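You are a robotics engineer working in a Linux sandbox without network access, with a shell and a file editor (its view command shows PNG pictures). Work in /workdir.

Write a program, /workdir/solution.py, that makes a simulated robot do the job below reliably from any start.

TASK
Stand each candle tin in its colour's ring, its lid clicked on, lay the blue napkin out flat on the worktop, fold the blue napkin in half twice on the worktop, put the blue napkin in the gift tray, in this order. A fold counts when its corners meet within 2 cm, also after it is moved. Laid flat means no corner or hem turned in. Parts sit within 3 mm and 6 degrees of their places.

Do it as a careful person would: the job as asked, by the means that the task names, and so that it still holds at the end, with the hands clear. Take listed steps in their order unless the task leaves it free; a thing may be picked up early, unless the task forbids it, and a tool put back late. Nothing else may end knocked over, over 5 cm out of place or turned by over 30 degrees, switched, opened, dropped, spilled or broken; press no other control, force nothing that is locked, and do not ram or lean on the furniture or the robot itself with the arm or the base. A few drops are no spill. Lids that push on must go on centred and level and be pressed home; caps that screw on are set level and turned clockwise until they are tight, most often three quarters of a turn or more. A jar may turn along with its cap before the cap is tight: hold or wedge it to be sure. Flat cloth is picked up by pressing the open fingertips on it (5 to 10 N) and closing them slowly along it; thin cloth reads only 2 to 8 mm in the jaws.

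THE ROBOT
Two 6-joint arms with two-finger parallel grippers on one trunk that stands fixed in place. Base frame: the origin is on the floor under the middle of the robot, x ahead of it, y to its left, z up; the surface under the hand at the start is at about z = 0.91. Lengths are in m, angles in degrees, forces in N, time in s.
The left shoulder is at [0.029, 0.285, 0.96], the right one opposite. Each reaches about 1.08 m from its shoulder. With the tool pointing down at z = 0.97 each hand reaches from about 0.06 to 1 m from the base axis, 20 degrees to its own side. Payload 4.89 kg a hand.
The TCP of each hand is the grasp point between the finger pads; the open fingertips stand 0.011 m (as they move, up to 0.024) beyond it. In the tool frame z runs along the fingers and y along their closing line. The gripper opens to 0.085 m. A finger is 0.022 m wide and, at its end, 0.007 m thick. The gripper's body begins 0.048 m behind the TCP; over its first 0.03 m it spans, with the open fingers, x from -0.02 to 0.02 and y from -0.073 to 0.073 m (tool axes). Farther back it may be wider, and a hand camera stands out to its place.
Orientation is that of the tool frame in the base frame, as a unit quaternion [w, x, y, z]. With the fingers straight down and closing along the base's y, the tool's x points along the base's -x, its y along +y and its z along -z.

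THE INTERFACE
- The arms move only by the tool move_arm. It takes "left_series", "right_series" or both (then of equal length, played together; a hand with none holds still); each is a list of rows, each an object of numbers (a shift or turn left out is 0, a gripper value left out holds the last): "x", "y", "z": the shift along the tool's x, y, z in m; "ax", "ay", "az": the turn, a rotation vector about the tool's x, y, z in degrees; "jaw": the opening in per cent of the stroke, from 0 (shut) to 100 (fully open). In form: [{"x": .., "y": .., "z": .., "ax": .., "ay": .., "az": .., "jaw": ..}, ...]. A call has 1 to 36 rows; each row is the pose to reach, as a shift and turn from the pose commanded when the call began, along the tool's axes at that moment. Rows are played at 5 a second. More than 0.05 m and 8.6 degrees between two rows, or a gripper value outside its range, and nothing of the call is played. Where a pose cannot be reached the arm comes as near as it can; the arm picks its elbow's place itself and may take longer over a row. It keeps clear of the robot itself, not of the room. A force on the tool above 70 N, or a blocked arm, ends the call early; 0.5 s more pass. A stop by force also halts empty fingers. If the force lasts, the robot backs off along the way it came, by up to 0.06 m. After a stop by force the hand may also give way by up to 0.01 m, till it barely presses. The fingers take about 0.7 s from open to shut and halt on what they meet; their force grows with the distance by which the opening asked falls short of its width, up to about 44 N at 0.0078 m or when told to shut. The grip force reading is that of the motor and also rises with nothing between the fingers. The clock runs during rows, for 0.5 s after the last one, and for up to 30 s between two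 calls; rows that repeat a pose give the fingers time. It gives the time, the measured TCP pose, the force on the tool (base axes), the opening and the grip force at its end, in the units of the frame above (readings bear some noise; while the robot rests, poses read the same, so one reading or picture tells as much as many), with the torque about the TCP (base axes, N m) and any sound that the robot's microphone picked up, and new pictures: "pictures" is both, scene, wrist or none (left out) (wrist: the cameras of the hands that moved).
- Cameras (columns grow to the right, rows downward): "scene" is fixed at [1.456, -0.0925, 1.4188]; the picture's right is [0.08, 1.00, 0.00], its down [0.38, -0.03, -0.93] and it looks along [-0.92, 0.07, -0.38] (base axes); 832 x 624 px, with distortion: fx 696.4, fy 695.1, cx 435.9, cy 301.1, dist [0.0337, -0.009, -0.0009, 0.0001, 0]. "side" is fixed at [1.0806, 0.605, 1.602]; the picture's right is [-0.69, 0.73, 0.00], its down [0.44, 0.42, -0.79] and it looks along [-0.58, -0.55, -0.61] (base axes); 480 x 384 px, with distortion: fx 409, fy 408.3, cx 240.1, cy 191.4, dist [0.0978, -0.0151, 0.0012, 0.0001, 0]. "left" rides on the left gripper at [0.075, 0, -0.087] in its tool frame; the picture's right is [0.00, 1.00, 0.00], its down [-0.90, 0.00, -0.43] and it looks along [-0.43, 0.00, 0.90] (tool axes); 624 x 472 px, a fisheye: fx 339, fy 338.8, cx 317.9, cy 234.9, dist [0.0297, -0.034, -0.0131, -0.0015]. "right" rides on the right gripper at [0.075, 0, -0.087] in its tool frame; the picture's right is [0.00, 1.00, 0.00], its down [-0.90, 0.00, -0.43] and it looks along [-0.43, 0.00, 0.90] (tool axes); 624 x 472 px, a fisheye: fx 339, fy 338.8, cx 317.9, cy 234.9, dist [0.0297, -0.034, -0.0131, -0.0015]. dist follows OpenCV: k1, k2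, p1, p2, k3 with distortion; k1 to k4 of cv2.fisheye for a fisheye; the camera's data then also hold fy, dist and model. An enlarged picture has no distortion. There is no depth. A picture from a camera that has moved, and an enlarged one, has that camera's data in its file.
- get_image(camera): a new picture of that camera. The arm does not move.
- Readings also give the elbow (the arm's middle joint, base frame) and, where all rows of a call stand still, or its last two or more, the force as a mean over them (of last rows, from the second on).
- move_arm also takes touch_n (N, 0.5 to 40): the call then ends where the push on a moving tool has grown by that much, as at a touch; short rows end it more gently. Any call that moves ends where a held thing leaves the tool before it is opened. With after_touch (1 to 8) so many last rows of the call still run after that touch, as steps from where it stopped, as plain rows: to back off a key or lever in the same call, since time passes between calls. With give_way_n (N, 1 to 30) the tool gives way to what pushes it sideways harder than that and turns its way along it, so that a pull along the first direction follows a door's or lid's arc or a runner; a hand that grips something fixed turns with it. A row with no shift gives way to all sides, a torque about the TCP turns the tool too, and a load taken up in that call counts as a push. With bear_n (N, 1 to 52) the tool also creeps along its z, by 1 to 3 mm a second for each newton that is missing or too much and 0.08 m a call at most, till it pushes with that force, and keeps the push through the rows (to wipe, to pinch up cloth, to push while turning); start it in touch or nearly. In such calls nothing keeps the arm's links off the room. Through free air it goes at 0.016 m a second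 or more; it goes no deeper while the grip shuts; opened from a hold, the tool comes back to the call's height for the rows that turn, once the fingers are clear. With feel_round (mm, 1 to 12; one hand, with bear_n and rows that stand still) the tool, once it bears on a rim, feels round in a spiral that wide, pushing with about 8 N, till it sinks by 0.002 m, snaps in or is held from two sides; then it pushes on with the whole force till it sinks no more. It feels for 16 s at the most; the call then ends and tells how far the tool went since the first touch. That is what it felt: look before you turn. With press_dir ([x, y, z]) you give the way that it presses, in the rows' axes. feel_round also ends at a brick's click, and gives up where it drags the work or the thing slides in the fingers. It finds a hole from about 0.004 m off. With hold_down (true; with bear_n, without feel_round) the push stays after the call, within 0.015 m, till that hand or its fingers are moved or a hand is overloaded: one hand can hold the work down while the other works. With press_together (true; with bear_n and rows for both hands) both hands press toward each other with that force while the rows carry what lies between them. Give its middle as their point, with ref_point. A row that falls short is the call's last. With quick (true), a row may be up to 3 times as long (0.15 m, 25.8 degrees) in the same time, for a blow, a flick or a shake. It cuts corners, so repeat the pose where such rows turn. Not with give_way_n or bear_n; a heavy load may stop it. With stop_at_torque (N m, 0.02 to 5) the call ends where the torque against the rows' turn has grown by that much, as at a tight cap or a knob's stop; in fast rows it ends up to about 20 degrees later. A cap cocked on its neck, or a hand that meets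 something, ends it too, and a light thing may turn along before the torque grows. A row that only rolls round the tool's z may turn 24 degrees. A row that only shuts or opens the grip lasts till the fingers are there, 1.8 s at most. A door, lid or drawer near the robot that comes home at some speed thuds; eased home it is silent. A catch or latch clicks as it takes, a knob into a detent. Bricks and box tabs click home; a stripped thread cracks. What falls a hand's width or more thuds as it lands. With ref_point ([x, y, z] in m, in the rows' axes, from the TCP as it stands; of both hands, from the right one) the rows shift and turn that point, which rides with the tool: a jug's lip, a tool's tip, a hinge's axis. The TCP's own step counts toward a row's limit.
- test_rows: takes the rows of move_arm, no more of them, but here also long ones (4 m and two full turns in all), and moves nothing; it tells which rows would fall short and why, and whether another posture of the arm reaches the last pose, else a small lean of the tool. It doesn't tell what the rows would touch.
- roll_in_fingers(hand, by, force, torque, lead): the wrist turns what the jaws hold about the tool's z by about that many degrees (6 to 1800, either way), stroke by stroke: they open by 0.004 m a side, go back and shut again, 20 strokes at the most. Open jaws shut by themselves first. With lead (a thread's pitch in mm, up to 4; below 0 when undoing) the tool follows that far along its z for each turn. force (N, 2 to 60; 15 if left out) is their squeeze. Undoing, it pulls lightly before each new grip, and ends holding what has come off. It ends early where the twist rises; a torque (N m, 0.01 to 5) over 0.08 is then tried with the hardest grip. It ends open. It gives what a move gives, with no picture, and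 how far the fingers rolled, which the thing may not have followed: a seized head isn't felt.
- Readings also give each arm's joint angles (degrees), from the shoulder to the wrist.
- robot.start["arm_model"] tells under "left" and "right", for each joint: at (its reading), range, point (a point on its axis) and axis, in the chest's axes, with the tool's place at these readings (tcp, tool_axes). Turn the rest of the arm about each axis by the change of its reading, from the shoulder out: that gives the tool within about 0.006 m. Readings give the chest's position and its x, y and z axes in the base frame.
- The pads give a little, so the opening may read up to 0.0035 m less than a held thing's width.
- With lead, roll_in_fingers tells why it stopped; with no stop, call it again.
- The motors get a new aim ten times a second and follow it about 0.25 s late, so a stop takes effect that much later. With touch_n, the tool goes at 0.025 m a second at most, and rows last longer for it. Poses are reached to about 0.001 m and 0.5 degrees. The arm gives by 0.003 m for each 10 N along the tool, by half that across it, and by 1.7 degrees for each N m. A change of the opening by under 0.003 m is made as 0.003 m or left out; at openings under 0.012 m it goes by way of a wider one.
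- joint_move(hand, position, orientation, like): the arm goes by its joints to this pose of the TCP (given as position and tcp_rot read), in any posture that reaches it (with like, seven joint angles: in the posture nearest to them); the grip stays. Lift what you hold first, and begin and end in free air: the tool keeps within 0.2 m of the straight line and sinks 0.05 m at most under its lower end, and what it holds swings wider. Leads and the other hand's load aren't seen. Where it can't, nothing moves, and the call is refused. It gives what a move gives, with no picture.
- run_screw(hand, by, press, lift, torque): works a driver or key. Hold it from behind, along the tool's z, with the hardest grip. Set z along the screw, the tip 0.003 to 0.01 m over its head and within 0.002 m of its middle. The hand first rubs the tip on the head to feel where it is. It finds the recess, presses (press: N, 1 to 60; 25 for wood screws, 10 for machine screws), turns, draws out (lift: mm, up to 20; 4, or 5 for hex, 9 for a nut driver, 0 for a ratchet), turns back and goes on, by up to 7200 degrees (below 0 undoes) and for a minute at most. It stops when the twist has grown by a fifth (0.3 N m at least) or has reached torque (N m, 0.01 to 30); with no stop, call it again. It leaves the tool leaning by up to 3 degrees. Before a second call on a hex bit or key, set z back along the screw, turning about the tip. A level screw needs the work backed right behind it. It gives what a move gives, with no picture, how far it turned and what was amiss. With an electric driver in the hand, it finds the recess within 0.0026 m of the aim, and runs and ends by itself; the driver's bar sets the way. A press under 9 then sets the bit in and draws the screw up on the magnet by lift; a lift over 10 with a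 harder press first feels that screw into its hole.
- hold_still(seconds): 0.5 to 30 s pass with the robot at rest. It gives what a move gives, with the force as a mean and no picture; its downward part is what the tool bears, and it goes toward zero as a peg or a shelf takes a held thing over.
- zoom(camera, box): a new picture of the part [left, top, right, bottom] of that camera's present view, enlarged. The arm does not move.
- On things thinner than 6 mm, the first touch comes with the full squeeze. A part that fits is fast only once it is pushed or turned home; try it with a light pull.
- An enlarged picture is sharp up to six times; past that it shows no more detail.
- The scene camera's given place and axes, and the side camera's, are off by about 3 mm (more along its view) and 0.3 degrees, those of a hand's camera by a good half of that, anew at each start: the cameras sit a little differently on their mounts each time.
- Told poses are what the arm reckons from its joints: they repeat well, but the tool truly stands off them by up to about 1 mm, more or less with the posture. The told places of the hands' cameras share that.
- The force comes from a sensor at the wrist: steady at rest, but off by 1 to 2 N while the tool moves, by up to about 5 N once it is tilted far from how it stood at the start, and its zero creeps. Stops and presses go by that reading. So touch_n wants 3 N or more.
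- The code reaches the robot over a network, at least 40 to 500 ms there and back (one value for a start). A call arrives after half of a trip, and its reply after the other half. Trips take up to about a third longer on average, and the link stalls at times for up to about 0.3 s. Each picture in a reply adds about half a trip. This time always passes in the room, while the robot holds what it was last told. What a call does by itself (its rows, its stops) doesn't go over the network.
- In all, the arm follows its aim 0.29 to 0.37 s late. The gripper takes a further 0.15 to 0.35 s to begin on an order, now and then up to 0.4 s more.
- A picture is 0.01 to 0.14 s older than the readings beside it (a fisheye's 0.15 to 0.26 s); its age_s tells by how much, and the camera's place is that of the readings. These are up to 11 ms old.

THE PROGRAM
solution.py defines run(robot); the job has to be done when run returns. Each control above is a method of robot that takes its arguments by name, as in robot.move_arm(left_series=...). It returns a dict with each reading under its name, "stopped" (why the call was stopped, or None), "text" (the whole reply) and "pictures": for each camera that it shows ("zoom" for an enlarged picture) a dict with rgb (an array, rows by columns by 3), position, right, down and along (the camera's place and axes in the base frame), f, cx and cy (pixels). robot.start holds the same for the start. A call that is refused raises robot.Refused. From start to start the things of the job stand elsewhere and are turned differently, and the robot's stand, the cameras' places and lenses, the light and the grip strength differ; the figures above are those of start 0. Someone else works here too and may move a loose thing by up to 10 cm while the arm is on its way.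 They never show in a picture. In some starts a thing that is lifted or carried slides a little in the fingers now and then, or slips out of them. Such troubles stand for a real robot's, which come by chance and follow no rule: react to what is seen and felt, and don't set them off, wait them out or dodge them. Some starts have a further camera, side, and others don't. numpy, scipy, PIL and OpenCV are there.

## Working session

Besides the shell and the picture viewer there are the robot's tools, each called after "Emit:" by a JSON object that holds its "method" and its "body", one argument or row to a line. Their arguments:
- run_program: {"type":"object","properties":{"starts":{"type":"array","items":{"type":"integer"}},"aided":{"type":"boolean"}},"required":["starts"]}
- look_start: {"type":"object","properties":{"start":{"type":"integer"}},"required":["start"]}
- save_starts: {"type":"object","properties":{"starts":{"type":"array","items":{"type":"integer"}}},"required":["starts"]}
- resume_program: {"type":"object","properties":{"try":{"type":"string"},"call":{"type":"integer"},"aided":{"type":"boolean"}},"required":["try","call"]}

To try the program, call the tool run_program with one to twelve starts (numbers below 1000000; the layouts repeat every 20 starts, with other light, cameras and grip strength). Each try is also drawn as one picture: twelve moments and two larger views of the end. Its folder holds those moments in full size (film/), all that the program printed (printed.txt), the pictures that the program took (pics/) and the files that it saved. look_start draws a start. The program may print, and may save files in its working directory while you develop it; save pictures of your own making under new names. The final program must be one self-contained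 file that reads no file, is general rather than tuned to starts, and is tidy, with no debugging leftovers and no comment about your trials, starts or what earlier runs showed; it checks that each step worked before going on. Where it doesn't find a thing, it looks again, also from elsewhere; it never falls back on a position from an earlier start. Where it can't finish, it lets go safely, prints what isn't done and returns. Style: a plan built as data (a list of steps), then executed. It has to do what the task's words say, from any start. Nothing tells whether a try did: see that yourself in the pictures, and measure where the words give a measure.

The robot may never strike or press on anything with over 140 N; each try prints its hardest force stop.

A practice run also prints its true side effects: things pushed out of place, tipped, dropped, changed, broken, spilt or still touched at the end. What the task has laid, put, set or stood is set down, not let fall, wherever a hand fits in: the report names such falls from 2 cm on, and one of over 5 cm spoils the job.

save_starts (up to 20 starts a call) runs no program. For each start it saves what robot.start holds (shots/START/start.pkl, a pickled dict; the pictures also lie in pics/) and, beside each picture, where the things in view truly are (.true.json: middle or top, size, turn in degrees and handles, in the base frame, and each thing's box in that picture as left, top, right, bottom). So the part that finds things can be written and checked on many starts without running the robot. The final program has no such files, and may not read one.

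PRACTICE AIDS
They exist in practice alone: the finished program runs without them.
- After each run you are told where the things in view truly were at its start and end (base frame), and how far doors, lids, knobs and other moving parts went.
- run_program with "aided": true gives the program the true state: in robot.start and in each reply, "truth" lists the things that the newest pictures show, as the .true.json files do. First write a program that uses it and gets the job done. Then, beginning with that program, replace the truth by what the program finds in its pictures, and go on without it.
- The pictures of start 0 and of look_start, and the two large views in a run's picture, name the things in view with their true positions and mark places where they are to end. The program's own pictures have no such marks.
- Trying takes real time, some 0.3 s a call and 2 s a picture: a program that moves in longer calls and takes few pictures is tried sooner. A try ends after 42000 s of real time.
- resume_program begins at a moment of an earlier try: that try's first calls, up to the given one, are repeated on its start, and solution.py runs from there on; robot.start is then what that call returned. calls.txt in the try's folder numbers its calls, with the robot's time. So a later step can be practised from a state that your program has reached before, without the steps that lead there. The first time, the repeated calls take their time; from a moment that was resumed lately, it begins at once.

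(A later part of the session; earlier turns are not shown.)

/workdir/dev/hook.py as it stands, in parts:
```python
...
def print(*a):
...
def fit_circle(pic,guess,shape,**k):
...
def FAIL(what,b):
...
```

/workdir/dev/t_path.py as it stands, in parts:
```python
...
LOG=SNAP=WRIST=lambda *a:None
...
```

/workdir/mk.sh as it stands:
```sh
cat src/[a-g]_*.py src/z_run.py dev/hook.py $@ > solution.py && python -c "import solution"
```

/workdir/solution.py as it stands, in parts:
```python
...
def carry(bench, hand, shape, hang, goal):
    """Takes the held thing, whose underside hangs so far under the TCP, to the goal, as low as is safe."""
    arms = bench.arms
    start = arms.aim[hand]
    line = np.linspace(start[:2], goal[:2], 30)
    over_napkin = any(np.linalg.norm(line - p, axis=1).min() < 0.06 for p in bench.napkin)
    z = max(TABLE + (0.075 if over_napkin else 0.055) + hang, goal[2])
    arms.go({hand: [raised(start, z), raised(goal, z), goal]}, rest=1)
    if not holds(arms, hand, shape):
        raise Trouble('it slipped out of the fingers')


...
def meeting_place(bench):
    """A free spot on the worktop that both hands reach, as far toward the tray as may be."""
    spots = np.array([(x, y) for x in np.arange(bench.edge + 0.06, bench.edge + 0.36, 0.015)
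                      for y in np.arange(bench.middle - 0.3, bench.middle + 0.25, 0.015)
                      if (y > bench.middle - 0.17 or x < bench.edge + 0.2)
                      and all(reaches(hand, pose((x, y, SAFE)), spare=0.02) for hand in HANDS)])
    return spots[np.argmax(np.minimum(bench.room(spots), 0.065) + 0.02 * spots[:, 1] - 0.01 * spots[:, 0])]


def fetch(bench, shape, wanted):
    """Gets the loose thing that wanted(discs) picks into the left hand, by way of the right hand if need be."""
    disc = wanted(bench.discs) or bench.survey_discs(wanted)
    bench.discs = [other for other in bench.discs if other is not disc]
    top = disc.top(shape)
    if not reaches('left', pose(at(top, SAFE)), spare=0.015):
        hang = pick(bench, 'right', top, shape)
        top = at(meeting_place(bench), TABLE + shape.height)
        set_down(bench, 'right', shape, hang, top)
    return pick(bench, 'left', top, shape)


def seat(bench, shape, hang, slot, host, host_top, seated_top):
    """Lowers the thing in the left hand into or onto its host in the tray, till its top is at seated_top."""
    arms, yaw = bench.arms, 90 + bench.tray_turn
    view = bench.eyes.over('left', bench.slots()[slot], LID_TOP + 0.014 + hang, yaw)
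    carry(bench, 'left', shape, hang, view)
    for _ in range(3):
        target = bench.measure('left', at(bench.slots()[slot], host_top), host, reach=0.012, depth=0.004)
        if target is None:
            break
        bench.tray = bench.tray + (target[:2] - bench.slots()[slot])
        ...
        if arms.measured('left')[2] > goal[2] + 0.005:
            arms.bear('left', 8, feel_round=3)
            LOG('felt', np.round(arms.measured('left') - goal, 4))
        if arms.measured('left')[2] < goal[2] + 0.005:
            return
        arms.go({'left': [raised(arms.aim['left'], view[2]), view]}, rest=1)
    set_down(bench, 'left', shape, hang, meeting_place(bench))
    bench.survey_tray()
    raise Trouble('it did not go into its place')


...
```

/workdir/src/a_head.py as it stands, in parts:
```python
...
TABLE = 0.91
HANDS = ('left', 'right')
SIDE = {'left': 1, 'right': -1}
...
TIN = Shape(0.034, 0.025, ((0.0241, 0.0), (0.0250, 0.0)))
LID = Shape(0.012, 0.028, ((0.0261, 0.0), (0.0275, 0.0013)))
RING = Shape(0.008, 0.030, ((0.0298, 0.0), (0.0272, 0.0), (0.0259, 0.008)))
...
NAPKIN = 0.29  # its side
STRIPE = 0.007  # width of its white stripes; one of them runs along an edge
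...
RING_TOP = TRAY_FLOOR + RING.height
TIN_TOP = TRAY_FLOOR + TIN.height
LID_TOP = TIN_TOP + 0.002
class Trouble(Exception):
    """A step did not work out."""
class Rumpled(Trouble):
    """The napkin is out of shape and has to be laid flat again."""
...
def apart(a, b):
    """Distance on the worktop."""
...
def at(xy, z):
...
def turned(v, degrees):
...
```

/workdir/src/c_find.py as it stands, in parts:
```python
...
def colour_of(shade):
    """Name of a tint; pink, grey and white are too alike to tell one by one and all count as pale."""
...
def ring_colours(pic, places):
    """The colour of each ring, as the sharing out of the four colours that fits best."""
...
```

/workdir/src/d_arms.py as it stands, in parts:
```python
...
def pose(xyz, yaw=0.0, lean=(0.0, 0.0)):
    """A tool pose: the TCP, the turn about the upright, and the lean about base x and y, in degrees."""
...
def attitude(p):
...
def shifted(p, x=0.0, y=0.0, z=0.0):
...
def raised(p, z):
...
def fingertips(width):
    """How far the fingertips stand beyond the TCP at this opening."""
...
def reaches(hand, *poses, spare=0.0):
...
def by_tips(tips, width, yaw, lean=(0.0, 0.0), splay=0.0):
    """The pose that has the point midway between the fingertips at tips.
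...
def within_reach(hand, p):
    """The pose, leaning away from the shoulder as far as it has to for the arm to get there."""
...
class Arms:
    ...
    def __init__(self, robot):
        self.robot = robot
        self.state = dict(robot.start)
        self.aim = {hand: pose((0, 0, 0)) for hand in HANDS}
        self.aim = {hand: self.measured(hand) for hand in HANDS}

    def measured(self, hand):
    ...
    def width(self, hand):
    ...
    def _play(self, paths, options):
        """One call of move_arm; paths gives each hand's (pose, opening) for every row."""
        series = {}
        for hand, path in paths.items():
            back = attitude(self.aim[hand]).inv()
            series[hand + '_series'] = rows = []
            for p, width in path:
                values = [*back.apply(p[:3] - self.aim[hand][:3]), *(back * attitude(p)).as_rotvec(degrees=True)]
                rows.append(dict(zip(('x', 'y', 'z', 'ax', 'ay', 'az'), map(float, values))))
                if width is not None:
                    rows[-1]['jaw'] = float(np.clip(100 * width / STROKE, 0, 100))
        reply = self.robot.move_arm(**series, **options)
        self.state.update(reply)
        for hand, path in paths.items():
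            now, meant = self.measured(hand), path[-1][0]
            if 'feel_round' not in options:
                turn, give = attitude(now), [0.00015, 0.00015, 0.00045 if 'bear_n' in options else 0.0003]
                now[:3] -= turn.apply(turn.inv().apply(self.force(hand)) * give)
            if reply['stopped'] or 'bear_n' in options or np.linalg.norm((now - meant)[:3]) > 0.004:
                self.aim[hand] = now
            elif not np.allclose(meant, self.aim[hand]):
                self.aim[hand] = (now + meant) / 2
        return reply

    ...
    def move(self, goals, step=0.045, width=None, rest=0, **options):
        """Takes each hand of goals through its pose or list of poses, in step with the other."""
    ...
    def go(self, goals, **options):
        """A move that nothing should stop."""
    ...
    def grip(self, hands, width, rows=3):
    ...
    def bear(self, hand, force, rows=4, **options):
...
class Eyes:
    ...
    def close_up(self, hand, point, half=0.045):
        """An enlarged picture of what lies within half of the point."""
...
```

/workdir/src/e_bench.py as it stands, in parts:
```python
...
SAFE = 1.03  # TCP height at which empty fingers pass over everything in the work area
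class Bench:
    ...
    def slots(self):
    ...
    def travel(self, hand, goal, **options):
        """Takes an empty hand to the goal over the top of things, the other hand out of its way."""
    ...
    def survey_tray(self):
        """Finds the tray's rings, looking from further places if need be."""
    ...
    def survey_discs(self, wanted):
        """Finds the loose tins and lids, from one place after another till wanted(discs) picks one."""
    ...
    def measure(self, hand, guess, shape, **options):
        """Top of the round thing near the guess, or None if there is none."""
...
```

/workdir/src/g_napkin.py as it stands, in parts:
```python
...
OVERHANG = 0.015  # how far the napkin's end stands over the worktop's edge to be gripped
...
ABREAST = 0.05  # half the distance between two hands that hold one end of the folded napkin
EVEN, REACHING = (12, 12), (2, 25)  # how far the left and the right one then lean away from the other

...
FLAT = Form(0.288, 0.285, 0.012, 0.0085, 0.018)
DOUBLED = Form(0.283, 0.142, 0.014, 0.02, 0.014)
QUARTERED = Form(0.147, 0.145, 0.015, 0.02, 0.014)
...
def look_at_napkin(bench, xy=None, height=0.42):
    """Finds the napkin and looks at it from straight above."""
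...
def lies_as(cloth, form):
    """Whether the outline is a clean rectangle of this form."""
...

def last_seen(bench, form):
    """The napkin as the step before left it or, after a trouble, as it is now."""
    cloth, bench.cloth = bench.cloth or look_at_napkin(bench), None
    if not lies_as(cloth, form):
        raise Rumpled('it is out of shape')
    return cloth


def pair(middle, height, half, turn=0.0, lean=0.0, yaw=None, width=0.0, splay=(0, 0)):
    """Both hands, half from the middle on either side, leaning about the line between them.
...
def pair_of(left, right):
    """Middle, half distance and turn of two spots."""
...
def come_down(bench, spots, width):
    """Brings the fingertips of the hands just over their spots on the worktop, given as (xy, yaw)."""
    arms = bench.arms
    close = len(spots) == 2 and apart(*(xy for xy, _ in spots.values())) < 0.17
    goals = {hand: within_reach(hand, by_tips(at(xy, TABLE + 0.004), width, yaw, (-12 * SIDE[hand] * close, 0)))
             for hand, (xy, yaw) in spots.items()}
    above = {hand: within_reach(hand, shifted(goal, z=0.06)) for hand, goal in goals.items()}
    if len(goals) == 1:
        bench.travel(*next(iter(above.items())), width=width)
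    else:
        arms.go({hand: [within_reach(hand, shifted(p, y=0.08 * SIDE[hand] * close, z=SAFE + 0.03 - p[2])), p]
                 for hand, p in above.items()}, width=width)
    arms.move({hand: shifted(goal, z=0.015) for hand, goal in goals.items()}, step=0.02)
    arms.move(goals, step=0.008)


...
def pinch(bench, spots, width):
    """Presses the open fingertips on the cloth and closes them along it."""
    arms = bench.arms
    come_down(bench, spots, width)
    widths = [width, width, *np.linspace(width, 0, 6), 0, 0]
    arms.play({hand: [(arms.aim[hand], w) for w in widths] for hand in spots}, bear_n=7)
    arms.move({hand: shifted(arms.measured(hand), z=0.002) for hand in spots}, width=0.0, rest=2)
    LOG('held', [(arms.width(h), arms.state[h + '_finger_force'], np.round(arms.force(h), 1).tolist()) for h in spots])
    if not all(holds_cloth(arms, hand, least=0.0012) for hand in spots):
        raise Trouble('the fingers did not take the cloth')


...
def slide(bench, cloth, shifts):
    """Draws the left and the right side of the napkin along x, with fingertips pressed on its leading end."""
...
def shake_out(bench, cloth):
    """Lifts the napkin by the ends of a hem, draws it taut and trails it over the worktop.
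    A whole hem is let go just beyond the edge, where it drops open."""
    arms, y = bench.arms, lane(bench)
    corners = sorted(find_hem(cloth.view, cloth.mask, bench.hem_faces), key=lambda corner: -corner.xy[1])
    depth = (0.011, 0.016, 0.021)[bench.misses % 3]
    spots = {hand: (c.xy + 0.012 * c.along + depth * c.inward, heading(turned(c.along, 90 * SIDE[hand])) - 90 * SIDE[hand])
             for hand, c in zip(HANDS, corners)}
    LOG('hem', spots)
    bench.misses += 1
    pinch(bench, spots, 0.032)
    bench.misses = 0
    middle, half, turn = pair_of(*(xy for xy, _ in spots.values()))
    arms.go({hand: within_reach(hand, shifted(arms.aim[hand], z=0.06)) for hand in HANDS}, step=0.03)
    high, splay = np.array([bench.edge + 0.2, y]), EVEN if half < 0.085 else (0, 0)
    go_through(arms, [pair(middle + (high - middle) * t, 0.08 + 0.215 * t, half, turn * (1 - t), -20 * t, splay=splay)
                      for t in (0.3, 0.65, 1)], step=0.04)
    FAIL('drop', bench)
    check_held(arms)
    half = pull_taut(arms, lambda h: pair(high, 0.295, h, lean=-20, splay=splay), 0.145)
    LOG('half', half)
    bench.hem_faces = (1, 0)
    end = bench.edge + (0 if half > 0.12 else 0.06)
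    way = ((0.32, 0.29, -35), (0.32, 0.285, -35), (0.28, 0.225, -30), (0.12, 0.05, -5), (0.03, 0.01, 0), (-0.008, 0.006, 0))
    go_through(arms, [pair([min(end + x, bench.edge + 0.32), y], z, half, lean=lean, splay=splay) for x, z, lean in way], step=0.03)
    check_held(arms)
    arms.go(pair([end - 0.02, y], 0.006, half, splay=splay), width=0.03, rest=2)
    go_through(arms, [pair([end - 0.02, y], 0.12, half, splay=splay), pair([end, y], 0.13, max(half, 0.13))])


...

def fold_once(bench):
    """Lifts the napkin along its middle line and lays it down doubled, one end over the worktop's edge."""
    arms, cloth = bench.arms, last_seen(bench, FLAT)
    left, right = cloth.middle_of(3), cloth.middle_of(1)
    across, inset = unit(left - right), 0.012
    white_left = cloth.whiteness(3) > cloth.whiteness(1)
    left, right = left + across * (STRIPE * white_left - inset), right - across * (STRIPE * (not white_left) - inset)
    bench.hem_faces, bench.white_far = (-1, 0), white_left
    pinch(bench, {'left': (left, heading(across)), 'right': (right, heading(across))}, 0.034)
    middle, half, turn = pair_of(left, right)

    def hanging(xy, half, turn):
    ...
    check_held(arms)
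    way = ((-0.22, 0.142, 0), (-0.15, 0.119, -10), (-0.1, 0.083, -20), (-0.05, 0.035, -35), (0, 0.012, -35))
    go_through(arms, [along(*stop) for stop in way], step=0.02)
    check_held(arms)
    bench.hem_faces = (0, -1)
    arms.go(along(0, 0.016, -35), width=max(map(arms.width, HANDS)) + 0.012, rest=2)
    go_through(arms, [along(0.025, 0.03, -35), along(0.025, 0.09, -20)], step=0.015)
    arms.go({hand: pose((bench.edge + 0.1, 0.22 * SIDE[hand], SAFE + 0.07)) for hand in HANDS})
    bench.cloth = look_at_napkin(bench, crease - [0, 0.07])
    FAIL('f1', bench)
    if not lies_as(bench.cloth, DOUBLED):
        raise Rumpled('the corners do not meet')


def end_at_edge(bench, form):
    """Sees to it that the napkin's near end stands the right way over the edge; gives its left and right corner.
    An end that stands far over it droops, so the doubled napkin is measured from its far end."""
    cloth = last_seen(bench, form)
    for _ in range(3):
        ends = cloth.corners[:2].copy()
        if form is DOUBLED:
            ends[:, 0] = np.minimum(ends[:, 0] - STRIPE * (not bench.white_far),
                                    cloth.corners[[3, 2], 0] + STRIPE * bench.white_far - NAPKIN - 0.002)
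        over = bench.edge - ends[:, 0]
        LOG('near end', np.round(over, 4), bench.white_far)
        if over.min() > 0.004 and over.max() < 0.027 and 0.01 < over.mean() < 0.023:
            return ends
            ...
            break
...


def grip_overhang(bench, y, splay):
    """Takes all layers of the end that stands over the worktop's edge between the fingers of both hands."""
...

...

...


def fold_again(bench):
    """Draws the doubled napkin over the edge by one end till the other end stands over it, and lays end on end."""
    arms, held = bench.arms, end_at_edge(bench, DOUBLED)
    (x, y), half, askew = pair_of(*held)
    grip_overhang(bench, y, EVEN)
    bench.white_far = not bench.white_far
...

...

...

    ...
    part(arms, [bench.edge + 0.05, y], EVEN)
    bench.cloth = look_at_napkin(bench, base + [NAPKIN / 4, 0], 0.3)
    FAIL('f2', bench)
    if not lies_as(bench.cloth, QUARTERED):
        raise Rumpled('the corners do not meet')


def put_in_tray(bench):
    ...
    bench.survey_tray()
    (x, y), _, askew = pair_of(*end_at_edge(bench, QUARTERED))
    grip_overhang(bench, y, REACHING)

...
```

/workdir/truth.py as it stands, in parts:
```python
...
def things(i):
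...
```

```bash
cd /workdir; ls runs/009_start*/ | head -20 | tr '\n' ' '; ls -d runs/009*; for d in runs/009_start*; do echo == $d; grep -h 'snap\|lid15\|lid on\|press\|lid end\|trouble\|thud\|felt' $d/log.txt | sed -e 's/TEXT.*heard/heard/' | awk '{$1="";printf "%s;",$0} /lid end|trouble/{print ""}' | sed -e 's/\[[^]]*\];/;/g' | cut -c1-260; done
```

```text
runs/009_start104/: calls.txt film film.png log.txt pics printed.txt q001.pkl q002.pkl q003.pkl q004.pkl q005.pkl q006.pkl q007.pkl q008.pkl q009.pkl q010.pkl q011.pkl q012.pkl q013.pkl runs/009_start104
runs/009_start107
runs/009_start111
runs/009_start112
runs/009_start118
runs/009_start119
== runs/009_start104
 trouble with "the teal tin stood in its ring": the fingers did not close on it;
 trouble with "the orange tin stood in its ring": it is not where it was seen;
 trouble with "the lid clicked onto the teal tin": the fingers met something on the way down;
 heard: snap; lid15 ; lid on ; press 10 0.9508 ; press 25 0.9504 ; press 40 0.9504 ; press 52 0.9502 ; lid end ;
 lid15 ; lid on ; press 10 0.9518 ; heard: snap; press 25 0.9506 ; press 40 0.9503 ; press 52 0.9502 ; lid end ;
 lid15 ; press 10 0.9518 ; heard: snap; press 25 0.9504 ; press 40 0.9501 ; press 52 0.95 ; lid end ;
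 heard: snap; lid15 ; press 10 0.9508 ; press 25 0.9506 ; press 40 0.9504 ; press 52 0.9503 ; lid end ;
== runs/009_start107
 trouble with "the teal tin stood in its ring": stopped in row 5 (left hand): the held thing left the tool;
 lid15 ; lid on ; press 10 0.9518 ; heard: snap; press 25 0.9506 ; press 40 0.9504 ; press 52 0.9502 ; lid end ;
 lid15 ; lid on ; press 10 0.9516 ; heard: snap; press 25 0.9502 ; press 40 0.9501 ; press 52 0.95 ; lid end ;
 lid15 ; lid on ; press 10 0.9518 ; heard: snap; press 25 0.9503 ; press 40 0.9501 ; press 52 0.9501 ; lid end ;
 lid15 ; press 10 0.9519 ; heard: snap; press 25 0.9505 ; press 40 0.9503 ; press 52 0.9502 ; lid end ;
== runs/009_start111
 lid15 ; lid on ; press 10 0.9515 ; heard: snap; press 25 0.9502 ; press 40 0.9499 ; press 52 0.9496 ; lid end ;
 heard: snap; lid15 ; lid on ; press 10 0.9503 ; press 25 0.95 ; press 40 0.9499 ; press 52 0.9498 ; lid end ;
 lid15 ; lid on ; press 10 0.9516 ; heard: snap; press 25 0.95 ; press 40 0.9497 ; press 52 0.9496 ; lid end ;
 lid15 ; lid on ; press 10 0.9515 ; heard: snap; press 25 0.9501 ; press 40 0.9499 ; press 52 0.9499 ; lid end ;
== runs/009_start112
 lid15 ; lid on ; press 10 0.9515 ; heard: snap; press 25 0.9502 ; press 40 0.95 ; press 52 0.9499 ; lid end ;
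 heard: snap; lid15 ; lid on ; press 10 0.9504 ; press 25 0.9501 ; press 40 0.9498 ; press 52 0.9497 ; lid end ;
 heard: snap; lid15 ; lid on ; press 10 0.9505 ; press 25 0.9502 ; press 40 0.9501 ; press 52 0.95 ; lid end ;
 lid15 ; lid on ; press 10 0.9514 ; heard: snap; press 25 0.95 ; press 40 0.9498 ; press 52 0.9498 ; lid end ;
== runs/009_start118
 heard: snap; lid15 ; press 10 0.9505 ; press 25 0.9502 ; press 40 0.95 ; press 52 0.9498 ; lid end ;
 lid15 ; lid on ; press 10 0.9517 ; heard: snap; press 25 0.9501 ; press 40 0.9499 ; press 52 0.9497 ; lid end ;
 trouble with "the lid clicked onto the purple tin": stopped in row 9 (right hand): the held thing left the tool;
 lid15 ; lid on ; press 10 0.9515 ; heard: snap; press 25 0.9502 ; press 40 0.95 ; press 52 0.9498 ; lid end ;
 lid15 ; press 10 0.9519 ; heard: snap; press 25 0.9504 ; press 40 0.9502 ; press 52 0.9501 ; lid end ;
== runs/009_start119
 trouble with "the orange tin stood in its ring": the fingers did not close on it;
 lid15 ; heard: snap; lid on ; press 10 0.9508 ; press 25 0.9505 ; press 40 0.9503 ; press 52 0.9502 ; lid end ;
 lid15 ; lid on ; press 10 0.9503 ; heard: snap; press 25 0.9495 ; press 40 0.9493 ; press 52 0.9491 ; lid end ;
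 trouble with "the lid clicked onto the purple tin": stopped in row 14 (right hand): the held thing left the tool;
 lid15 ; press 10 0.9507 ; heard: snap; press 25 0.9494 ; press 40 0.9492 ; press 52 0.9491 ; lid end ;
 lid15 ; lid on ; press 10 0.9506 ; heard: snap; press 25 0.9493 ; press 40 0.949 ; press 52 0.9489 ; lid end ;
```

```bash
cd /workdir; grep -n "def pinch" -B2 -A28 dev/g_v3.py.txt | head -60; grep -n "def shake_out" -A32 dev/g_v3.py.txt; cat dev/lib.py dev/t_path.py dev/fake.py
```

```text
59-
60-
61:def pinch(bench, spots, width, toward=(0.0, 0.0)):
62-    """Presses the open fingertips on the cloth and closes them along it.
63-    With toward, the finger on that side stays where it is and the other one comes to it."""
64-    arms = bench.arms
65-    come_down(bench, spots, width)
66-    closing = np.linspace(width, 0, 6 + 4 * any(toward))
67-    widths = [width, width, *closing, 0, 0]
68-    gone = [(width - w) / 2 for w in [width] + widths[:-1]]
69-    arms.play({hand: [(shifted(arms.aim[hand], *np.multiply(toward, run)), w) for run, w in zip(gone, widths)]
70-               for hand in spots}, bear_n=7)
71-    arms.move({hand: shifted(arms.measured(hand), z=0.002) for hand in spots}, width=0.0, rest=2)
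72-    check_held(arms, spots, 'the fingers did not take the cloth', least=0.0012)
73-
74-
75-def holds_cloth(arms, hand, least=0.0006):
76-    return least < arms.width(hand) < 0.0135
77-
78-
79-def check_held(arms, hands, complaint='the cloth slipped out of the fingers', least=0.0006):
80-    LOG('held', [(arms.width(h), arms.state[h + '_finger_force'], np.round(arms.force(h), 1).tolist()) for h in hands])
81-    if not all(holds_cloth(arms, hand, least) for hand in hands):
82-        raise Trouble(complaint)
83-
84-
85-def pair(middle, height, half, turn=0.0, lean=0.0, yaw=None, width=0.0, splay=(0, 0)):
86-    """Both hands, half from the middle on either side, leaning about the line between them.
87-    Their cameras are on the outside, unless a yaw is given for both."""
88-    return {hand: within_reach(hand, by_tips(at(middle + turned([0, side * half], turn), TABLE + height),
89-                                             width, turn + (yaw or -90 * side), turned([0, lean], turn), outward))
111:def shake_out(bench, cloth):
112-    """Lifts the napkin by the ends of a hem, draws it taut, and trails it over the worktop and a little beyond."""
113-    arms, y = bench.arms, lane(bench)
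114-    corners = sorted(find_hem(cloth.view, cloth.mask, bench.hem_faces), key=lambda corner: -corner.xy[1])
115-    spots = {hand: (c.xy + 0.011 * c.along + 0.011 * c.inward, heading(turned(c.along, 90 * SIDE[hand])) - 90 * SIDE[hand])
116-             for hand, c in zip(HANDS, corners)}
117-    LOG('hem', spots)
118-    pinch(bench, spots, 0.032)
119-    middle, half, turn = pair_of(spots)
120-    arms.go({hand: within_reach(hand, shifted(arms.aim[hand], z=0.06)) for hand in HANDS}, step=0.03)
121-    high = np.array([bench.edge + 0.2, y])
122-    go_through(arms, [pair(middle + (high - middle) * t, 0.08 + 0.215 * t, half, turn * (1 - t), -20 * t)
123-                      for t in (0.3, 0.65, 1)], step=0.04)
124-    check_held(arms, HANDS)
125-    half = pull_taut(arms, lambda h: pair(high, 0.295, h, lean=-20), 0.145)
126-    LOG('half', half)
127-    bench.hem_faces = (1, 0)
128-    way = ((0.32, 0.29, -35), (0.32, 0.285, -35), (0.28, 0.225, -30), (0.12, 0.05, -5), (0.03, 0.01, 0), (-0.008, 0.006, 0))
129-    go_through(arms, [pair([bench.edge + x, y], z, half, lean=lean) for x, z, lean in way], step=0.03)
130-    check_held(arms, HANDS)
131-    arms.go(pair([bench.edge - 0.02, y], 0.006, half), width=0.03, rest=2)
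132-    arms.go({hand: raised(arms.aim[hand], SAFE) for hand in HANDS})
133-
134-
135-def slide_back(bench, cloth):
136-    """Draws the spread napkin by its far corners till all of it lies on the worktop."""
137-    arms = bench.arms
138-    inward = {hand: turned([-0.018, -0.018 * side], cloth.turn) for hand, side in SIDE.items()}
139-    come_down(bench, {hand: (cloth.corners[k] + inward[hand], 0) for hand, k in zip(HANDS, (3, 2))}, 0.0)
140-    ends = {hand: shifted(arms.aim[hand], bench.edge + NAPKIN + 0.024 - cloth.corners[k, 0], 0.002 * SIDE[hand])
141-            for hand, k in zip(HANDS, (3, 2))}
142-    arms.play({hand: [(arms.aim[hand], None)] * 2 for hand in HANDS}, bear_n=3.5)
143-    arms.move({hand: within_reach(hand, raised(end, arms.aim[hand][2])) for hand, end in ends.items()},
import sys,os,glob,pickle,re
exec(''.join(open(f'/workdir/src/{n}').read() for n in sorted(os.listdir('/workdir/src')) if n[0] in 'abcd'))
def load(run,s,q):
    p=pickle.load(open(glob.glob(f'/workdir/runs/{run}*_start{s}/q{q:03d}.pkl')[0],'rb')); p['rgb']=cv2.imdecode(p['png'],1); return p
def cloths(run,pat='.'):
    for d in sorted(glob.glob(f'/workdir/runs/{run}*_start*')):
        L=open(d+'/log.txt').read().split('\n')
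        for i,l in enumerate(L):
            if 'CLOTH' in l and re.search(pat,l+L[i+1]):
                q=int(re.search(r'q(\d+)',l)[1]); c=np.mean(eval(l[l.index('[['):]),0)/1000; p=pickle.load(open(d+f'/q{q:03d}.pkl','rb')); p['rgb']=cv2.imdecode(p['png'],1)
                yield d.split('runs/')[1],q,p,c,L[i+1]
def show(v): return np.ascontiguousarray(v.rgb[::-1,::-1,::-1].astype(np.uint8))
import sys,os; sys.path.insert(0,'/workdir/dev'); from fake import *
exec(''.join(open(f'/workdir/src/{n}').read() for n in sorted(os.listdir('/workdir/src'))))
LOG=SNAP=WRIST=lambda *a:None
class C:
    def __init__(s,c,a,b): s.corners=np.array(c)+np.array([[-a,b],[-a,-b],[a,-b],[a,b]])/2; s.turn=0; s.area=a*b; s.centre=np.array(c); s.view=s.mask=None; s.sides=np.array([b,a,b,a]); s.heart=s.centre
    def nearest(s,k): return k
    def middle_of(s,k): return (s.corners[k]+s.corners[k-3])/2
    def whiteness(s,k): return k
V=dict(off=.02); LOGCLOTH=LOG; _E=[0,0]; Eyes.picture=lambda s,h:None; outline=blue=lambda *a:1; TopView=lambda *a:type('v',(),dict(xy=np.zeros((2,2)))); Cloth=lambda *a:C([_E[0]+.04,_E[1]],.1,.145); Bench.survey_tray=lambda s:None
find_end=lambda p,g:(g+[-.01,.07],0); _TRUTH=[0]; FAIL=LOG
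lies_as=lambda *a:True
op=Arms._play; worst={}; REC={}
def pl(s,paths,o):
    for h,p in paths.items():
        REC.setdefault((i,stage),[]); 
        for q,_ in p: worst[stage]=max(worst.get(stage,(0,)),(round(float(span(h,q)),3),h,np.round(q,2).tolist()))
    n=max(map(len,paths.values())); REC[i,stage]+=[{h:(paths[h][k][0] if h in paths else s.aim[h]).tolist() for h in HANDS} for k in range(n)]
    return op(s,paths,o)
Arms._play=pl
for i in (0,2,3,4,5,8,9,11,18,19):
    T=[t for t in TR.things(i) if t['name']=='gift tray' and 'top' in t][0]['top']; r=Fake(i); b=Bench(r); b.tray=np.array([T[0],T[1]+.173]); b.edge=T[0]-.145; y=lane(b); yc=min(y+.11,.125)-.06; _E[:]=b.edge,yc
    def look_at_napkin(bench,xy=None,height=.42):
        xy=np.array([b.edge+.16,y]) if xy is None else xy; bench.travel('left' if xy[1]>-.08 else 'right',bench.eyes.viewpoint('left' if xy[1]>-.08 else 'right',xy,height)); return C(xy,.1,.1)
    find_hem=lambda *a:[Corner(np.array([b.edge+.08,y+.1]),turned([0,-1],-30),turned([1,0],-30)),Corner(np.array([b.edge+.13,y-.09]),turned([0,1],50),turned([1,0],50))]
    worst={}
    stage='shake'; shake_out(b,look_at_napkin(b))
    stage='slide'; look_at_napkin(b); slide(b,C([b.edge+.09,y],.285,.285),(.07,.07))
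    stage='nudge'; slide(b,C([b.edge+.12,yc],.29,.145),(.015,.015)); slide(b,C([b.edge+.14,yc],.29,.145),(-.015,-.015))
    stage='f1'; look_at_napkin(b); b.cloth=C([b.edge+.16,y],.285,.285); fold_once(b)
    stage='f2'; b.white_far=True; b.cloth=C([b.edge+.127,yc],.284,.145); fold_again(b)
    stage='put'; b.cloth=C([b.edge+.056,yc],.1425,.1425); put_in_tray(b); stage='back'; fetch_back(b,C(bed(b),.14,.14))
    print(i,round(r.st['t']),r.n,{k:v if v[0]>.812 else v[0] for k,v in worst.items()})

def thin(R,n=33):
    A=np.array([r['left']+r['right'] for r in R])*np.tile([1,1,1,.004,.004,.004],2); keep=[0,len(R)-1]
    while len(keep)<min(n,len(R)):
        keep.sort(); I=np.stack([np.interp(range(len(R)),keep,A[keep,j]) for j in range(12)],1); e=np.linalg.norm(A-I,axis=1)
        if e.max()<.012: break
        keep.append(int(e.argmax()))
    return [{h:np.round(R[k][h],3).tolist() for h in HANDS} for k in sorted(keep)]
open('/workdir/dev/k2.py','w').write('REC='+repr({k:thin(v) for k,v in REC.items()})+"""
def rows_of(arms, hand, poses):
    back = attitude(arms.aim[hand]).inv()
    return [dict(zip(('x','y','z','ax','ay','az'), map(float,[*back.apply(p[:3]-arms.aim[hand][:3]), *(back*attitude(p)).as_rotvec(degrees=True)]))) for p in poses]
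def run(robot):
    arms=Arms(robot); out=open('log.txt','w')
    for k,st in REC.items():
        try: t=robot.test_rows(**{h+'_series':rows_of(arms,h,[np.array(s[h]) for s in st]) for h in HANDS})['text']
        except Exception as e: t=str(e)
        if 'every row' not in t:
            import re; n=re.search(r'row (\\d+)',t); out.write(f'{k} {len(st)} '+t[:400].replace('\\n',' | ')+(str(st[int(n[1])-1]) if n else '')+'\\n')
""")
# kinematic stand-in for the robot: checks row limits and code paths only
import sys,numpy as np
sys.path.insert(0,'/workdir'); import truth as TR
from scipy.spatial.transform import Rotation as R
class Fake:
    class Refused(Exception): pass
    def __init__(s,i):
        s.start=TR.start(i); s.st=dict(s.start); s.n=0
    def move_arm(s,**k):
        n=0
        for h in ('left','right'):
            rows=k.get(h+'_series')
            if not rows: continue
            assert len(rows)<=36; n=len(rows)
            w,x,y,z=s.st[h+'_tcp_rot']; Q=R.from_quat([x,y,z,w]); pv=np.zeros(3); rv=R.identity()
            for r in rows:
                v=np.array([r.get(a,0) for a in 'xyz']); q=R.from_rotvec([r.get('a'+a,0) for a in 'xyz'],degrees=True)
                assert np.linalg.norm(v-pv)<.05,(v,pv); assert np.degrees((rv.inv()*q).magnitude())<8.6; pv,rv=v,q
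                if 'jaw' in r: s.st[h+'_width']=max(r['jaw']*.00085,.002)
            s.st[h+'_position']=(np.array(s.st[h+'_position'])+Q.apply(pv)).tolist(); x,y,z,w=(Q*rv).as_quat(); s.st[h+'_tcp_rot']=[w,x,y,z]
        s.st['t']+=n*.2+.7; s.n+=1
        return dict(s.st,stopped=None,text='')
```

```bash
cd /workdir; cp src/g_napkin.py dev/g_v4.py.txt; cp src/f_tins.py dev/f_v1.py.txt; python3 - <<'E'
import re
def sub(path, *pairs):
    s=open(path).read()
    for a,b in pairs:
        assert s.count(a)==1,(path,a,s.count(a))
        s=s.replace(a,b)
    open(path,'w').write(s)
open('dev/ed.py','w').write('''def sub(path, *pairs):
    s=open(path).read()
    for a,b in pairs:
        assert s.count(a)==1,(path,a,s.count(a))
        s=s.replace(a,b)
    open(path,'w').write(s)
def between(path, start, end, new):
    s=open(path).read(); i=s.index(start); j=s.index(end,i) if end else len(s)
    open(path,'w').write(s[:i]+new+s[j:])
''')
import sys; sys.path.insert(0,'dev'); from ed import *
G='src/g_napkin.py'
between(G,'def last_seen','def pair(','''def last_seen(bench):
    """The napkin as the step before left it or, after a trouble, as it is now."""
    cloth, bench.cloth = bench.cloth or look_at_napkin(bench), None
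    return cloth


''')
sub(G,
("""    close = len(spots) == 2 and apart(*(xy for xy, _ in spots.values())) < 0.17
    goals = {hand: within_reach(hand, by_tips(at(xy, TABLE + 0.004), width, yaw, (-12 * SIDE[hand] * close, 0)))
""","""    close = len(spots) == 2 and apart(*(xy for xy, _ in spots.values())) < 2 * CLOSE
    goals = {hand: within_reach(hand, by_tips(at(xy, TABLE + 0.004 + 0.002 * close), width, yaw, splay=EVEN[0] * close))
"""),
("EVEN, REACHING = (12, 12)","CLOSE = 0.063  # half the least distance between two upright hands\nEVEN, REACHING = (12, 12)"),
("least=0.0012) for hand in spots","least=0.00135) for hand in spots"),
("EVEN if half < 0.085 else","EVEN if half < CLOSE else"),
("c.xy + 0.012 * c.along","c.xy + 0.011 * c.along"),
("""    arms, cloth = bench.arms, last_seen(bench, FLAT)
""","""    arms, cloth = bench.arms, last_seen(bench)
    if not lies_as(cloth, FLAT):
        raise Rumpled('it does not lie flat any more')
"""),
("""    bench.cloth = look_at_napkin(bench, crease - [0, 0.07])
    FAIL('f1', bench)
    if not lies_as(bench.cloth, DOUBLED):
        raise Rumpled('the corners do not meet')
""","""    bench.cloth = end_at_edge(bench, look_at_napkin(bench, crease - [0, 0.07]), DOUBLED)
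    FAIL('f1', bench)
"""),
("""    arms, held = bench.arms, end_at_edge(bench, DOUBLED)
    (x, y), half, askew = pair_of(*held)
""","""    arms, cloth = bench.arms, end_at_edge(bench, last_seen(bench), DOUBLED)
    (x, y), half, askew = pair_of(*near_end(bench, cloth, DOUBLED))
"""),
("""    bench.cloth = look_at_napkin(bench, base + [NAPKIN / 4, 0], 0.3)
    FAIL('f2', bench)
    if not lies_as(bench.cloth, QUARTERED):
        raise Rumpled('the corners do not meet')
""","""    bench.cloth = end_at_edge(bench, look_at_napkin(bench, base + [NAPKIN / 4, 0], 0.3), QUARTERED)
    FAIL('f2', bench)
"""),
("""    (x, y), _, askew = pair_of(*end_at_edge(bench, QUARTERED))
""","""    (x, y), _, askew = pair_of(*near_end(bench, end_at_edge(bench, last_seen(bench), QUARTERED), QUARTERED))
"""),
)
between(G,'def end_at_edge','def grip_overhang','')
sub(G,('def fold_once(bench):','''def near_end(bench, cloth, form):
    """The left and the right corner of the folded napkin's near end.
    An end that stands far over the edge droops, so the doubled napkin is also measured from its far end."""
    ends = cloth.corners[:2].copy()
    if form is DOUBLED:
        ends[:, 0] = np.minimum(ends[:, 0] - STRIPE * (not bench.white_far),
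                                cloth.corners[[3, 2], 0] + STRIPE * bench.white_far - NAPKIN - 0.002)
    return ends


def end_at_edge(bench, cloth, form):
    """Checks the napkin's folded form, and slides it till its near end stands the right way over the edge."""
    for _ in range(4):
        over = bench.edge - near_end(bench, cloth, form)[:, 0]
        LOG('near end', np.round(over, 4), bench.white_far)
        in_shape = lies_as(cloth, form)
        if in_shape and over.min() > 0.004 and over.max() < 0.027 and 0.01 < over.mean() < 0.023:
            return cloth
        drooping = over.max() > 0.022 and abs(cloth.sides[2] - form.short) < form.slack and cloth.area > 0.75 * form.long * form.short
        if not (in_shape or drooping) or np.abs(over).max() > 0.12 or cloth.sides[1] < cloth.sides[0] - 0.03:
            break
        cloth = slide(bench, cloth, over - OVERHANG if in_shape else over - 0.012)
    raise Rumpled('it does not lie neatly folded at the edge')


def fold_once(bench):'''))
sub('src/d_arms.py',
("        self.state = dict(robot.start)\n","        self.state = dict(robot.start)\n        self.clicks = 0  # how many have been heard\n"),
("        self.state.update(reply)\n","        self.state.update(reply)\n        self.clicks += any('heard' in line and ('snap' in line or 'click' in line) for line in reply['text'].split('\\n'))\n"))
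E
grep -h "heard" runs/0*/log.txt | sed -e 's/.*| *\(.*heard\)/\1/' -e 's/.*} //' | sort | uniq -c | sort -rn | head -8
cat > src/f_tins.py <<'E'


# ---------------------------------------------------------------- tins and lids

GRIP_DEPTH = {TIN: 0.018, LID: 0.010}  # how far the fingertips reach down the side

# A round thing in a hand: how far its underside hangs under the TCP, and the hand's splay.
Hold = namedtuple('Hold', 'hand shape hang splay')


def grip_attitude(bench, hand, xy, splays=range(0, 21, 4)):
    """The turn of the hand that leaves the fingers most room beside a thing at xy, and the splay it needs to get there."""
    usual, yaws = (90, range(-40, 131, 10)) if hand == 'left' else (0, range(-90, 91, 10))
    corners = np.array([[x, y] for x in (-0.011, 0.011) for y in (-0.046, 0.046)])
    room = {yaw: min(bench.room(xy[:2] + turned(corners, yaw)).min(), 0.012) for yaw in yaws}
    merit = {(yaw, splay): room[yaw] - splay / 5e3 - abs(yaw - usual) / 1e5 for yaw in yaws for splay in splays
             if reaches(hand, by_tips(at(xy, SAFE - 0.018), 0.066, yaw, splay=splay))}
    if not merit:
        raise Trouble('it is out of reach')
    return max(merit, key=merit.get)


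def holds(arms, hand, shape):
    return abs(arms.width(hand) - 2 * shape.radius + 0.001) < 0.0028


def pick(bench, hand, guess, shape):
    """Grips the round thing whose top is near the guess."""
    arms, opening = bench.arms, 2 * shape.radius + 0.016
    yaw, splay = grip_attitude(bench, hand, guess)
    hover = by_tips(at(guess, SAFE - 0.018), opening, yaw, splay=splay)
    bench.travel(hand, hover, width=opening)
    top = bench.measure(hand, guess, shape, reach=0.012, depth=0.014)
    if top is None or top[2] < TABLE + shape.height - 0.005:
        raise Trouble('it is not where it was seen')
    tips = at(top, top[2] - GRIP_DEPTH[shape] + 0.011 * np.sin(np.radians(splay)))
    goal = by_tips(tips, 2 * shape.radius, yaw, splay=splay)
    arms.go({hand: [raised(goal, SAFE - 0.015), raised(goal, max(top[2], TABLE + TIN.height) + 0.024)]})
    arms.move({hand: goal}, step=0.01, touch_n=5)
    if arms.measured(hand)[2] > goal[2] + 0.004:
        raise Trouble('the fingers met something on the way down')
    arms.grip([hand], 2 * shape.radius - 0.01, rows=4)
    if not holds(arms, hand, shape):
        raise Trouble('the fingers did not close on it')
    return Hold(hand, shape, arms.measured(hand)[2] - top[2] + shape.height, splay)


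def carry(bench, hold, goal):
    """Takes the held thing to the goal, as low as is safe."""
    arms = bench.arms
    start = arms.aim[hold.hand]
    line = np.linspace(start[:2], goal[:2], 30)
    over_napkin = any(np.linalg.norm(line - p, axis=1).min() < 0.06 for p in bench.napkin)
    z = max(TABLE + (0.075 if over_napkin else 0.055) + hold.hang, goal[2])
    arms.go({hold.hand: [raised(start, z), raised(goal, z), goal]}, rest=1)
    if not holds(arms, hold.hand, hold.shape):
        raise Trouble('it slipped out of the fingers')


def let_go(arms, hold):
    arms.grip([hold.hand], 2 * hold.shape.radius + 0.012)
    arms.go({hold.hand: raised(arms.aim[hold.hand], SAFE)})


def set_down(bench, hold, xy):
    yaw, splay = grip_attitude(bench, hold.hand, xy, [hold.splay])
    goal = raised(by_tips(at(xy, TABLE), 2 * hold.shape.radius, yaw, splay=splay), TABLE + hold.hang)
    carry(bench, hold, shifted(goal, z=0.02))
    bench.arms.move({hold.hand: shifted(goal, z=-0.008)}, step=0.005, touch_n=3)
    let_go(bench.arms, hold)


def meeting_place(bench):
    """A free spot on the worktop that both hands reach, as far toward the tray as may be."""
    spots = np.array([(x, y) for x in np.arange(bench.edge + 0.06, bench.edge + 0.36, 0.015)
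                      for y in np.arange(bench.middle - 0.3, bench.middle + 0.25, 0.015)
                      if (y > bench.middle - 0.17 or x < bench.edge + 0.2)
                      and all(reaches(hand, pose((x, y, SAFE)), spare=0.02) for hand in HANDS)])
    return spots[np.argmax(np.minimum(bench.room(spots), 0.065) + 0.02 * spots[:, 1] - 0.01 * spots[:, 0])]


def fetch(bench, shape, wanted):
    """Gets the loose thing that wanted(discs) picks into the left hand, by way of the right hand if need be."""
    disc = wanted(bench.discs) or bench.survey_discs(wanted)
    bench.discs = [other for other in bench.discs if other is not disc]
    top = disc.top(shape)
    if not reaches('left', pose(at(top, SAFE)), spare=0.015):
        hold = pick(bench, 'right', top, shape)
        top = at(meeting_place(bench), TABLE + shape.height)
        set_down(bench, hold, top)
    return pick(bench, 'left', top, shape)


def seat(bench, hold, slot, host, host_top, seated_top):
    """Lowers the thing in the left hand into or onto its host in the tray, till its top is at seated_top."""
    arms, shape, yaw = bench.arms, hold.shape, 90 + bench.tray_turn
    view = bench.eyes.over('left', bench.slots()[slot], LID_TOP + 0.014 + hold.hang, yaw)
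    carry(bench, hold, view)
    for _ in range(3):
        target = bench.measure('left', at(bench.slots()[slot], host_top), host, reach=0.012, depth=0.004)
        if target is None:
            break
        bench.tray = bench.tray + (target[:2] - bench.slots()[slot])
        now = arms.measured('left')
        hinge = attitude(now).apply([0, 1, 0])
        guess = now[:3] + [0, 0, shape.height - hold.hang]
        top, tilt, clarity = fit_circle(bench.eyes.close_up('left', guess), guess, shape, depth=0.012, hinge=hinge)
        if clarity < 0.38:
            break
        goal = pose((0, 0, 0), yaw, -tilt * hinge[:2])
        goal[:3] = at(target, seated_top) - (attitude(goal) * attitude(now).inv()).apply(top - now[:3])
        above = shifted(goal, z=host_top + shape.height - seated_top + 0.004)
        arms.go({'left': [raised(above, view[2]), above]}, step=0.03, rest=1)
        miss = above - arms.measured('left')
        end = shifted(arms.aim['left'] + miss, z=goal[2] - above[2] - 0.004)
        arms.move({'left': [arms.aim['left'] + miss, end]}, step=0.003, touch_n=4)
        LOG('touch', np.round(miss[:3], 4), round(tilt, 1), np.round(arms.measured('left') - goal, 4))
        if arms.measured('left')[2] > goal[2] + 0.005:
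            arms.bear('left', 8, feel_round=3)
            LOG('felt', np.round(arms.measured('left') - goal, 4))
        if arms.measured('left')[2] < goal[2] + 0.005:
            return
        arms.go({'left': [raised(arms.aim['left'], view[2]), view]}, rest=1)
    set_down(bench, hold, meeting_place(bench))
    bench.survey_tray()
    raise Trouble('it did not go into its place')


def check_seated(bench, slot, shape, z):
    """Looks down on the slot, where the thing's top should be at height z; gives that top."""
    xy = bench.slots()[slot]
    bench.travel('left', bench.eyes.over('left', xy, SAFE, 90 + bench.tray_turn))
    top = bench.measure('left', at(xy, z), shape, depth=0.014)
    LOG('seated', None if top is None else np.round(top - at(xy, z), 4))
    if top is None or abs(top[2] - z) > 0.006 or apart(top, xy) > 0.005:
        raise Trouble('it does not sit in its place')
    return top


def stand_tin(bench, colour):
    def wanted(discs):
        if colour != 'pink':
            return next((d for d in discs if colour_of(d.shade) == colour), None)
        pinkness = {d.shade @ [1, 0.6]: d for d in discs if colour_of(d.shade) == 'pale'}
        return pinkness[max(pinkness)] if pinkness and (len(pinkness) > 4 or max(pinkness) > 0.08) else None

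    slot = bench.ring_colours.index(colour)
    hold = fetch(bench, TIN, wanted)
    seat(bench, hold, slot, RING, RING_TOP, TIN_TOP)
    let_go(bench.arms, hold)
    check_seated(bench, slot, TIN, TIN_TOP)
    bench.filled[slot] = True


def close_tin(bench, colour):
    """Sets a lid on the tin and presses it, first in the grip and then with the fingertips, till it is heard to click."""
    arms, slot = bench.arms, bench.ring_colours.index(colour)
    hold = fetch(bench, LID, lambda discs: max(discs, key=lambda d: d.seen[1], default=None))
    clicks = arms.clicks
    seat(bench, hold, slot, TIN, TIN_TOP, LID_TOP)
    arms.bear('left', 15)
    let_go(arms, hold)
    top = check_seated(bench, slot, LID, LID_TOP)
    press = pose(at(top, LID_TOP + fingertips(0) + 0.006), 90 + bench.tray_turn)
    arms.go({'left': [raised(press, SAFE - 0.02), press]}, width=0.0, rest=1)
    for force in (10, 25, 40, 52):
        if force < 30 or arms.clicks == clicks:
            arms.bear('left', force)
            LOG('press', force, np.round(arms.measured('left')[2] - fingertips(0), 4), arms.clicks - clicks)
    arms.go({'left': raised(arms.aim['left'], SAFE)}, width=0.06)
    if arms.clicks == clicks:
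        raise Trouble('it did not click')
E
grep -h "lid on\|stands" runs/009*/log.txt | grep -v done | cut -d' ' -f2- | tr '\n' ';' | cut -c1-1700
cat > dev/t_reach.py <<'E'
import sys,os; sys.path.insert(0,'/workdir'); import truth as TR
exec(''.join(open(f'/workdir/src/{n}').read() for n in sorted(os.listdir('/workdir/src'))))
b=type('B',(),dict(room=lambda s,p:np.ones(len(p))))()
for i in range(20):
    print(i,[(np.round(t['top'][:2],2).tolist(),grip_attitude(b,'right',np.array(t['top']))) for t in TR.things(i) if ('tin' in t['name'] or 'lid' in t['name']) and 'top' in t and 'ring' not in t['name'] and t['top'][1]<0.1 and grip_attitude(b,'right',np.array(t['top']))[1]],end=';')
E
python3 dev/t_reach.py; python3 dev/t_path.py
```

```text
     24 heard: snap
stands [-0.0008 -0.0003  0.0012];stands [ 0.0012 -0.0002  0.0001];stands [-0.0001 -0.0006  0.0008];stands [ 0.0001 -0.0007  0.0013];lid on [0.0006 0.0001 0.0007];lid on [ 0.0005 -0.0002  0.0021];lid on [ 0.0013 -0.0004  0.002 ];lid on [ 0.0002 -0.0008  0.0008];stands [0.0005 0.0007 0.0009];stands [-0.0005 -0.0005  0.0011];stands [-0.      0.0006  0.0011];stands [0.0003 0.0003 0.0012];lid on [0.0011 0.0006 0.0021];lid on [ 0.0002 -0.      0.002 ];lid on [ 0.0002 -0.0002  0.0021];lid on [0.0004 0.0006 0.0022];stands [-0.0001 -0.0006  0.001 ];stands [0.0005 0.0005 0.0009];stands [-0.0006  0.0004  0.0009];stands [0.0005 0.0016 0.0012];lid on [0.0003 0.0011 0.0022];lid on [ 0.0005 -0.0001  0.0009];lid on [0.0003 0.0006 0.0021];lid on [-0.0001 -0.0002  0.002 ];stands [-0.0005 -0.0008  0.0012];stands [ 0.0001 -0.0005  0.001 ];stands [ 0.0001 -0.0003  0.001 ];stands [-0.0001  0.0004  0.0015];lid on [0.0001 0.0001 0.0027];lid on [0.0004 0.0003 0.0008];lid on [ 0.0003 -0.      0.001 ];lid on [ 0.0009 -0.0002  0.0025];stands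 [0.0001 0.     0.0012];stands [ 0.0001 -0.001   0.0007];stands [ 0.0003 -0.0004  0.0009];stands [ 0.0007 -0.0006  0.0011];lid on [-0.     -0.      0.0008];lid on [0.001 0.    0.002];lid on [0.0003 0.0006 0.002 ];lid on [0.0007 0.0002 0.0021];stands [ 0.0001 -0.      0.0011];stands [-0.0007 -0.0007  0.0013];stands [-0.0007  0.0001  0.0012];stands [0.0006 0.0005 0.001 ];lid on [ 0.0011 -0.0001  0.0023];lid on [0.0007 0.0003 0.0021];lid on [ 0.0001 -0.0002  0.0024];lid on [ 0.0003 -0.0005  0.0023];
0 [];1 [];2 [];3 [];4 [];5 [];6 [];7 [];8 [];9 [];10 [];11 [];12 [];13 [];14 [];15 [];16 [];17 [];18 [];19 [];0 225 97 {'shake': 0.762, 'slide': 0.762, 'nudge': 0.75, 'f1': 0.806, 'f2': 0.765, 'put': 0.705, 'back': 0.801}
2 222 97 {'shake': 0.777, 'slide': 0.777, 'nudge': 0.762, 'f1': 0.803, 'f2': 0.767, 'put': 0.673, 'back': 0.809}
3 226 97 {'shake': 0.776, 'slide': 0.776, 'nudge': 0.777, 'f1': 0.799, 'f2': 0.809, 'put': 0.773, 'back': 0.807}
4 226 97 {'shake': 0.786, 'slide': 0.796, 'nudge': 0.78, 'f1': 0.809, 'f2': 0.81, 'put': 0.765, 'back': 0.806}
5 224 97 {'shake': 0.782, 'slide': 0.786, 'nudge': 0.789, 'f1': 0.808, 'f2': 0.806, 'put': 0.753, 'back': 0.806}
8 226 97 {'shake': 0.762, 'slide': 0.777, 'nudge': 0.779, 'f1': 0.809, 'f2': 0.81, 'put': 0.732, 'back': 0.798}
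9 224 97 {'shake': 0.783, 'slide': 0.783, 'nudge': 0.769, 'f1': 0.806, 'f2': 0.764, 'put': 0.675, 'back': 0.807}
11 224 97 {'shake': 0.693, 'slide': 0.693, 'nudge': 0.737, 'f1': 0.8, 'f2': 0.761, 'put': 0.677, 'back': 0.802}
18 226 97 {'shake': 0.713, 'slide': 0.713, 'nudge': 0.716, 'f1': 0.796, 'f2': 0.745, 'put': 0.72, 'back': 0.774}
19 225 97 {'shake': 0.785, 'slide': 0.785, 'nudge': 0.78, 'f1': 0.807, 'f2': 0.798, 'put': 0.749, 'back': 0.805}
```

```bash
cd /workdir; cat >> dev/t_reach.py <<'E'
print(grip_attitude(b,'right',np.array([.87,-.085,.94])),grip_attitude(b,'right',np.array([.93,-.085,.94])), [t['name'] for t in TR.things(4)][:12])
E
python3 dev/t_reach.py | tail -1 | cut -c150-; ./mk.sh
```

```text
in', 'candle tin', 'candle tin', 'tin lid', 'tin lid', 'tin lid', 'tin lid', 'blue napkin', 'worktop', 'gift tray', 'gift tray']
```

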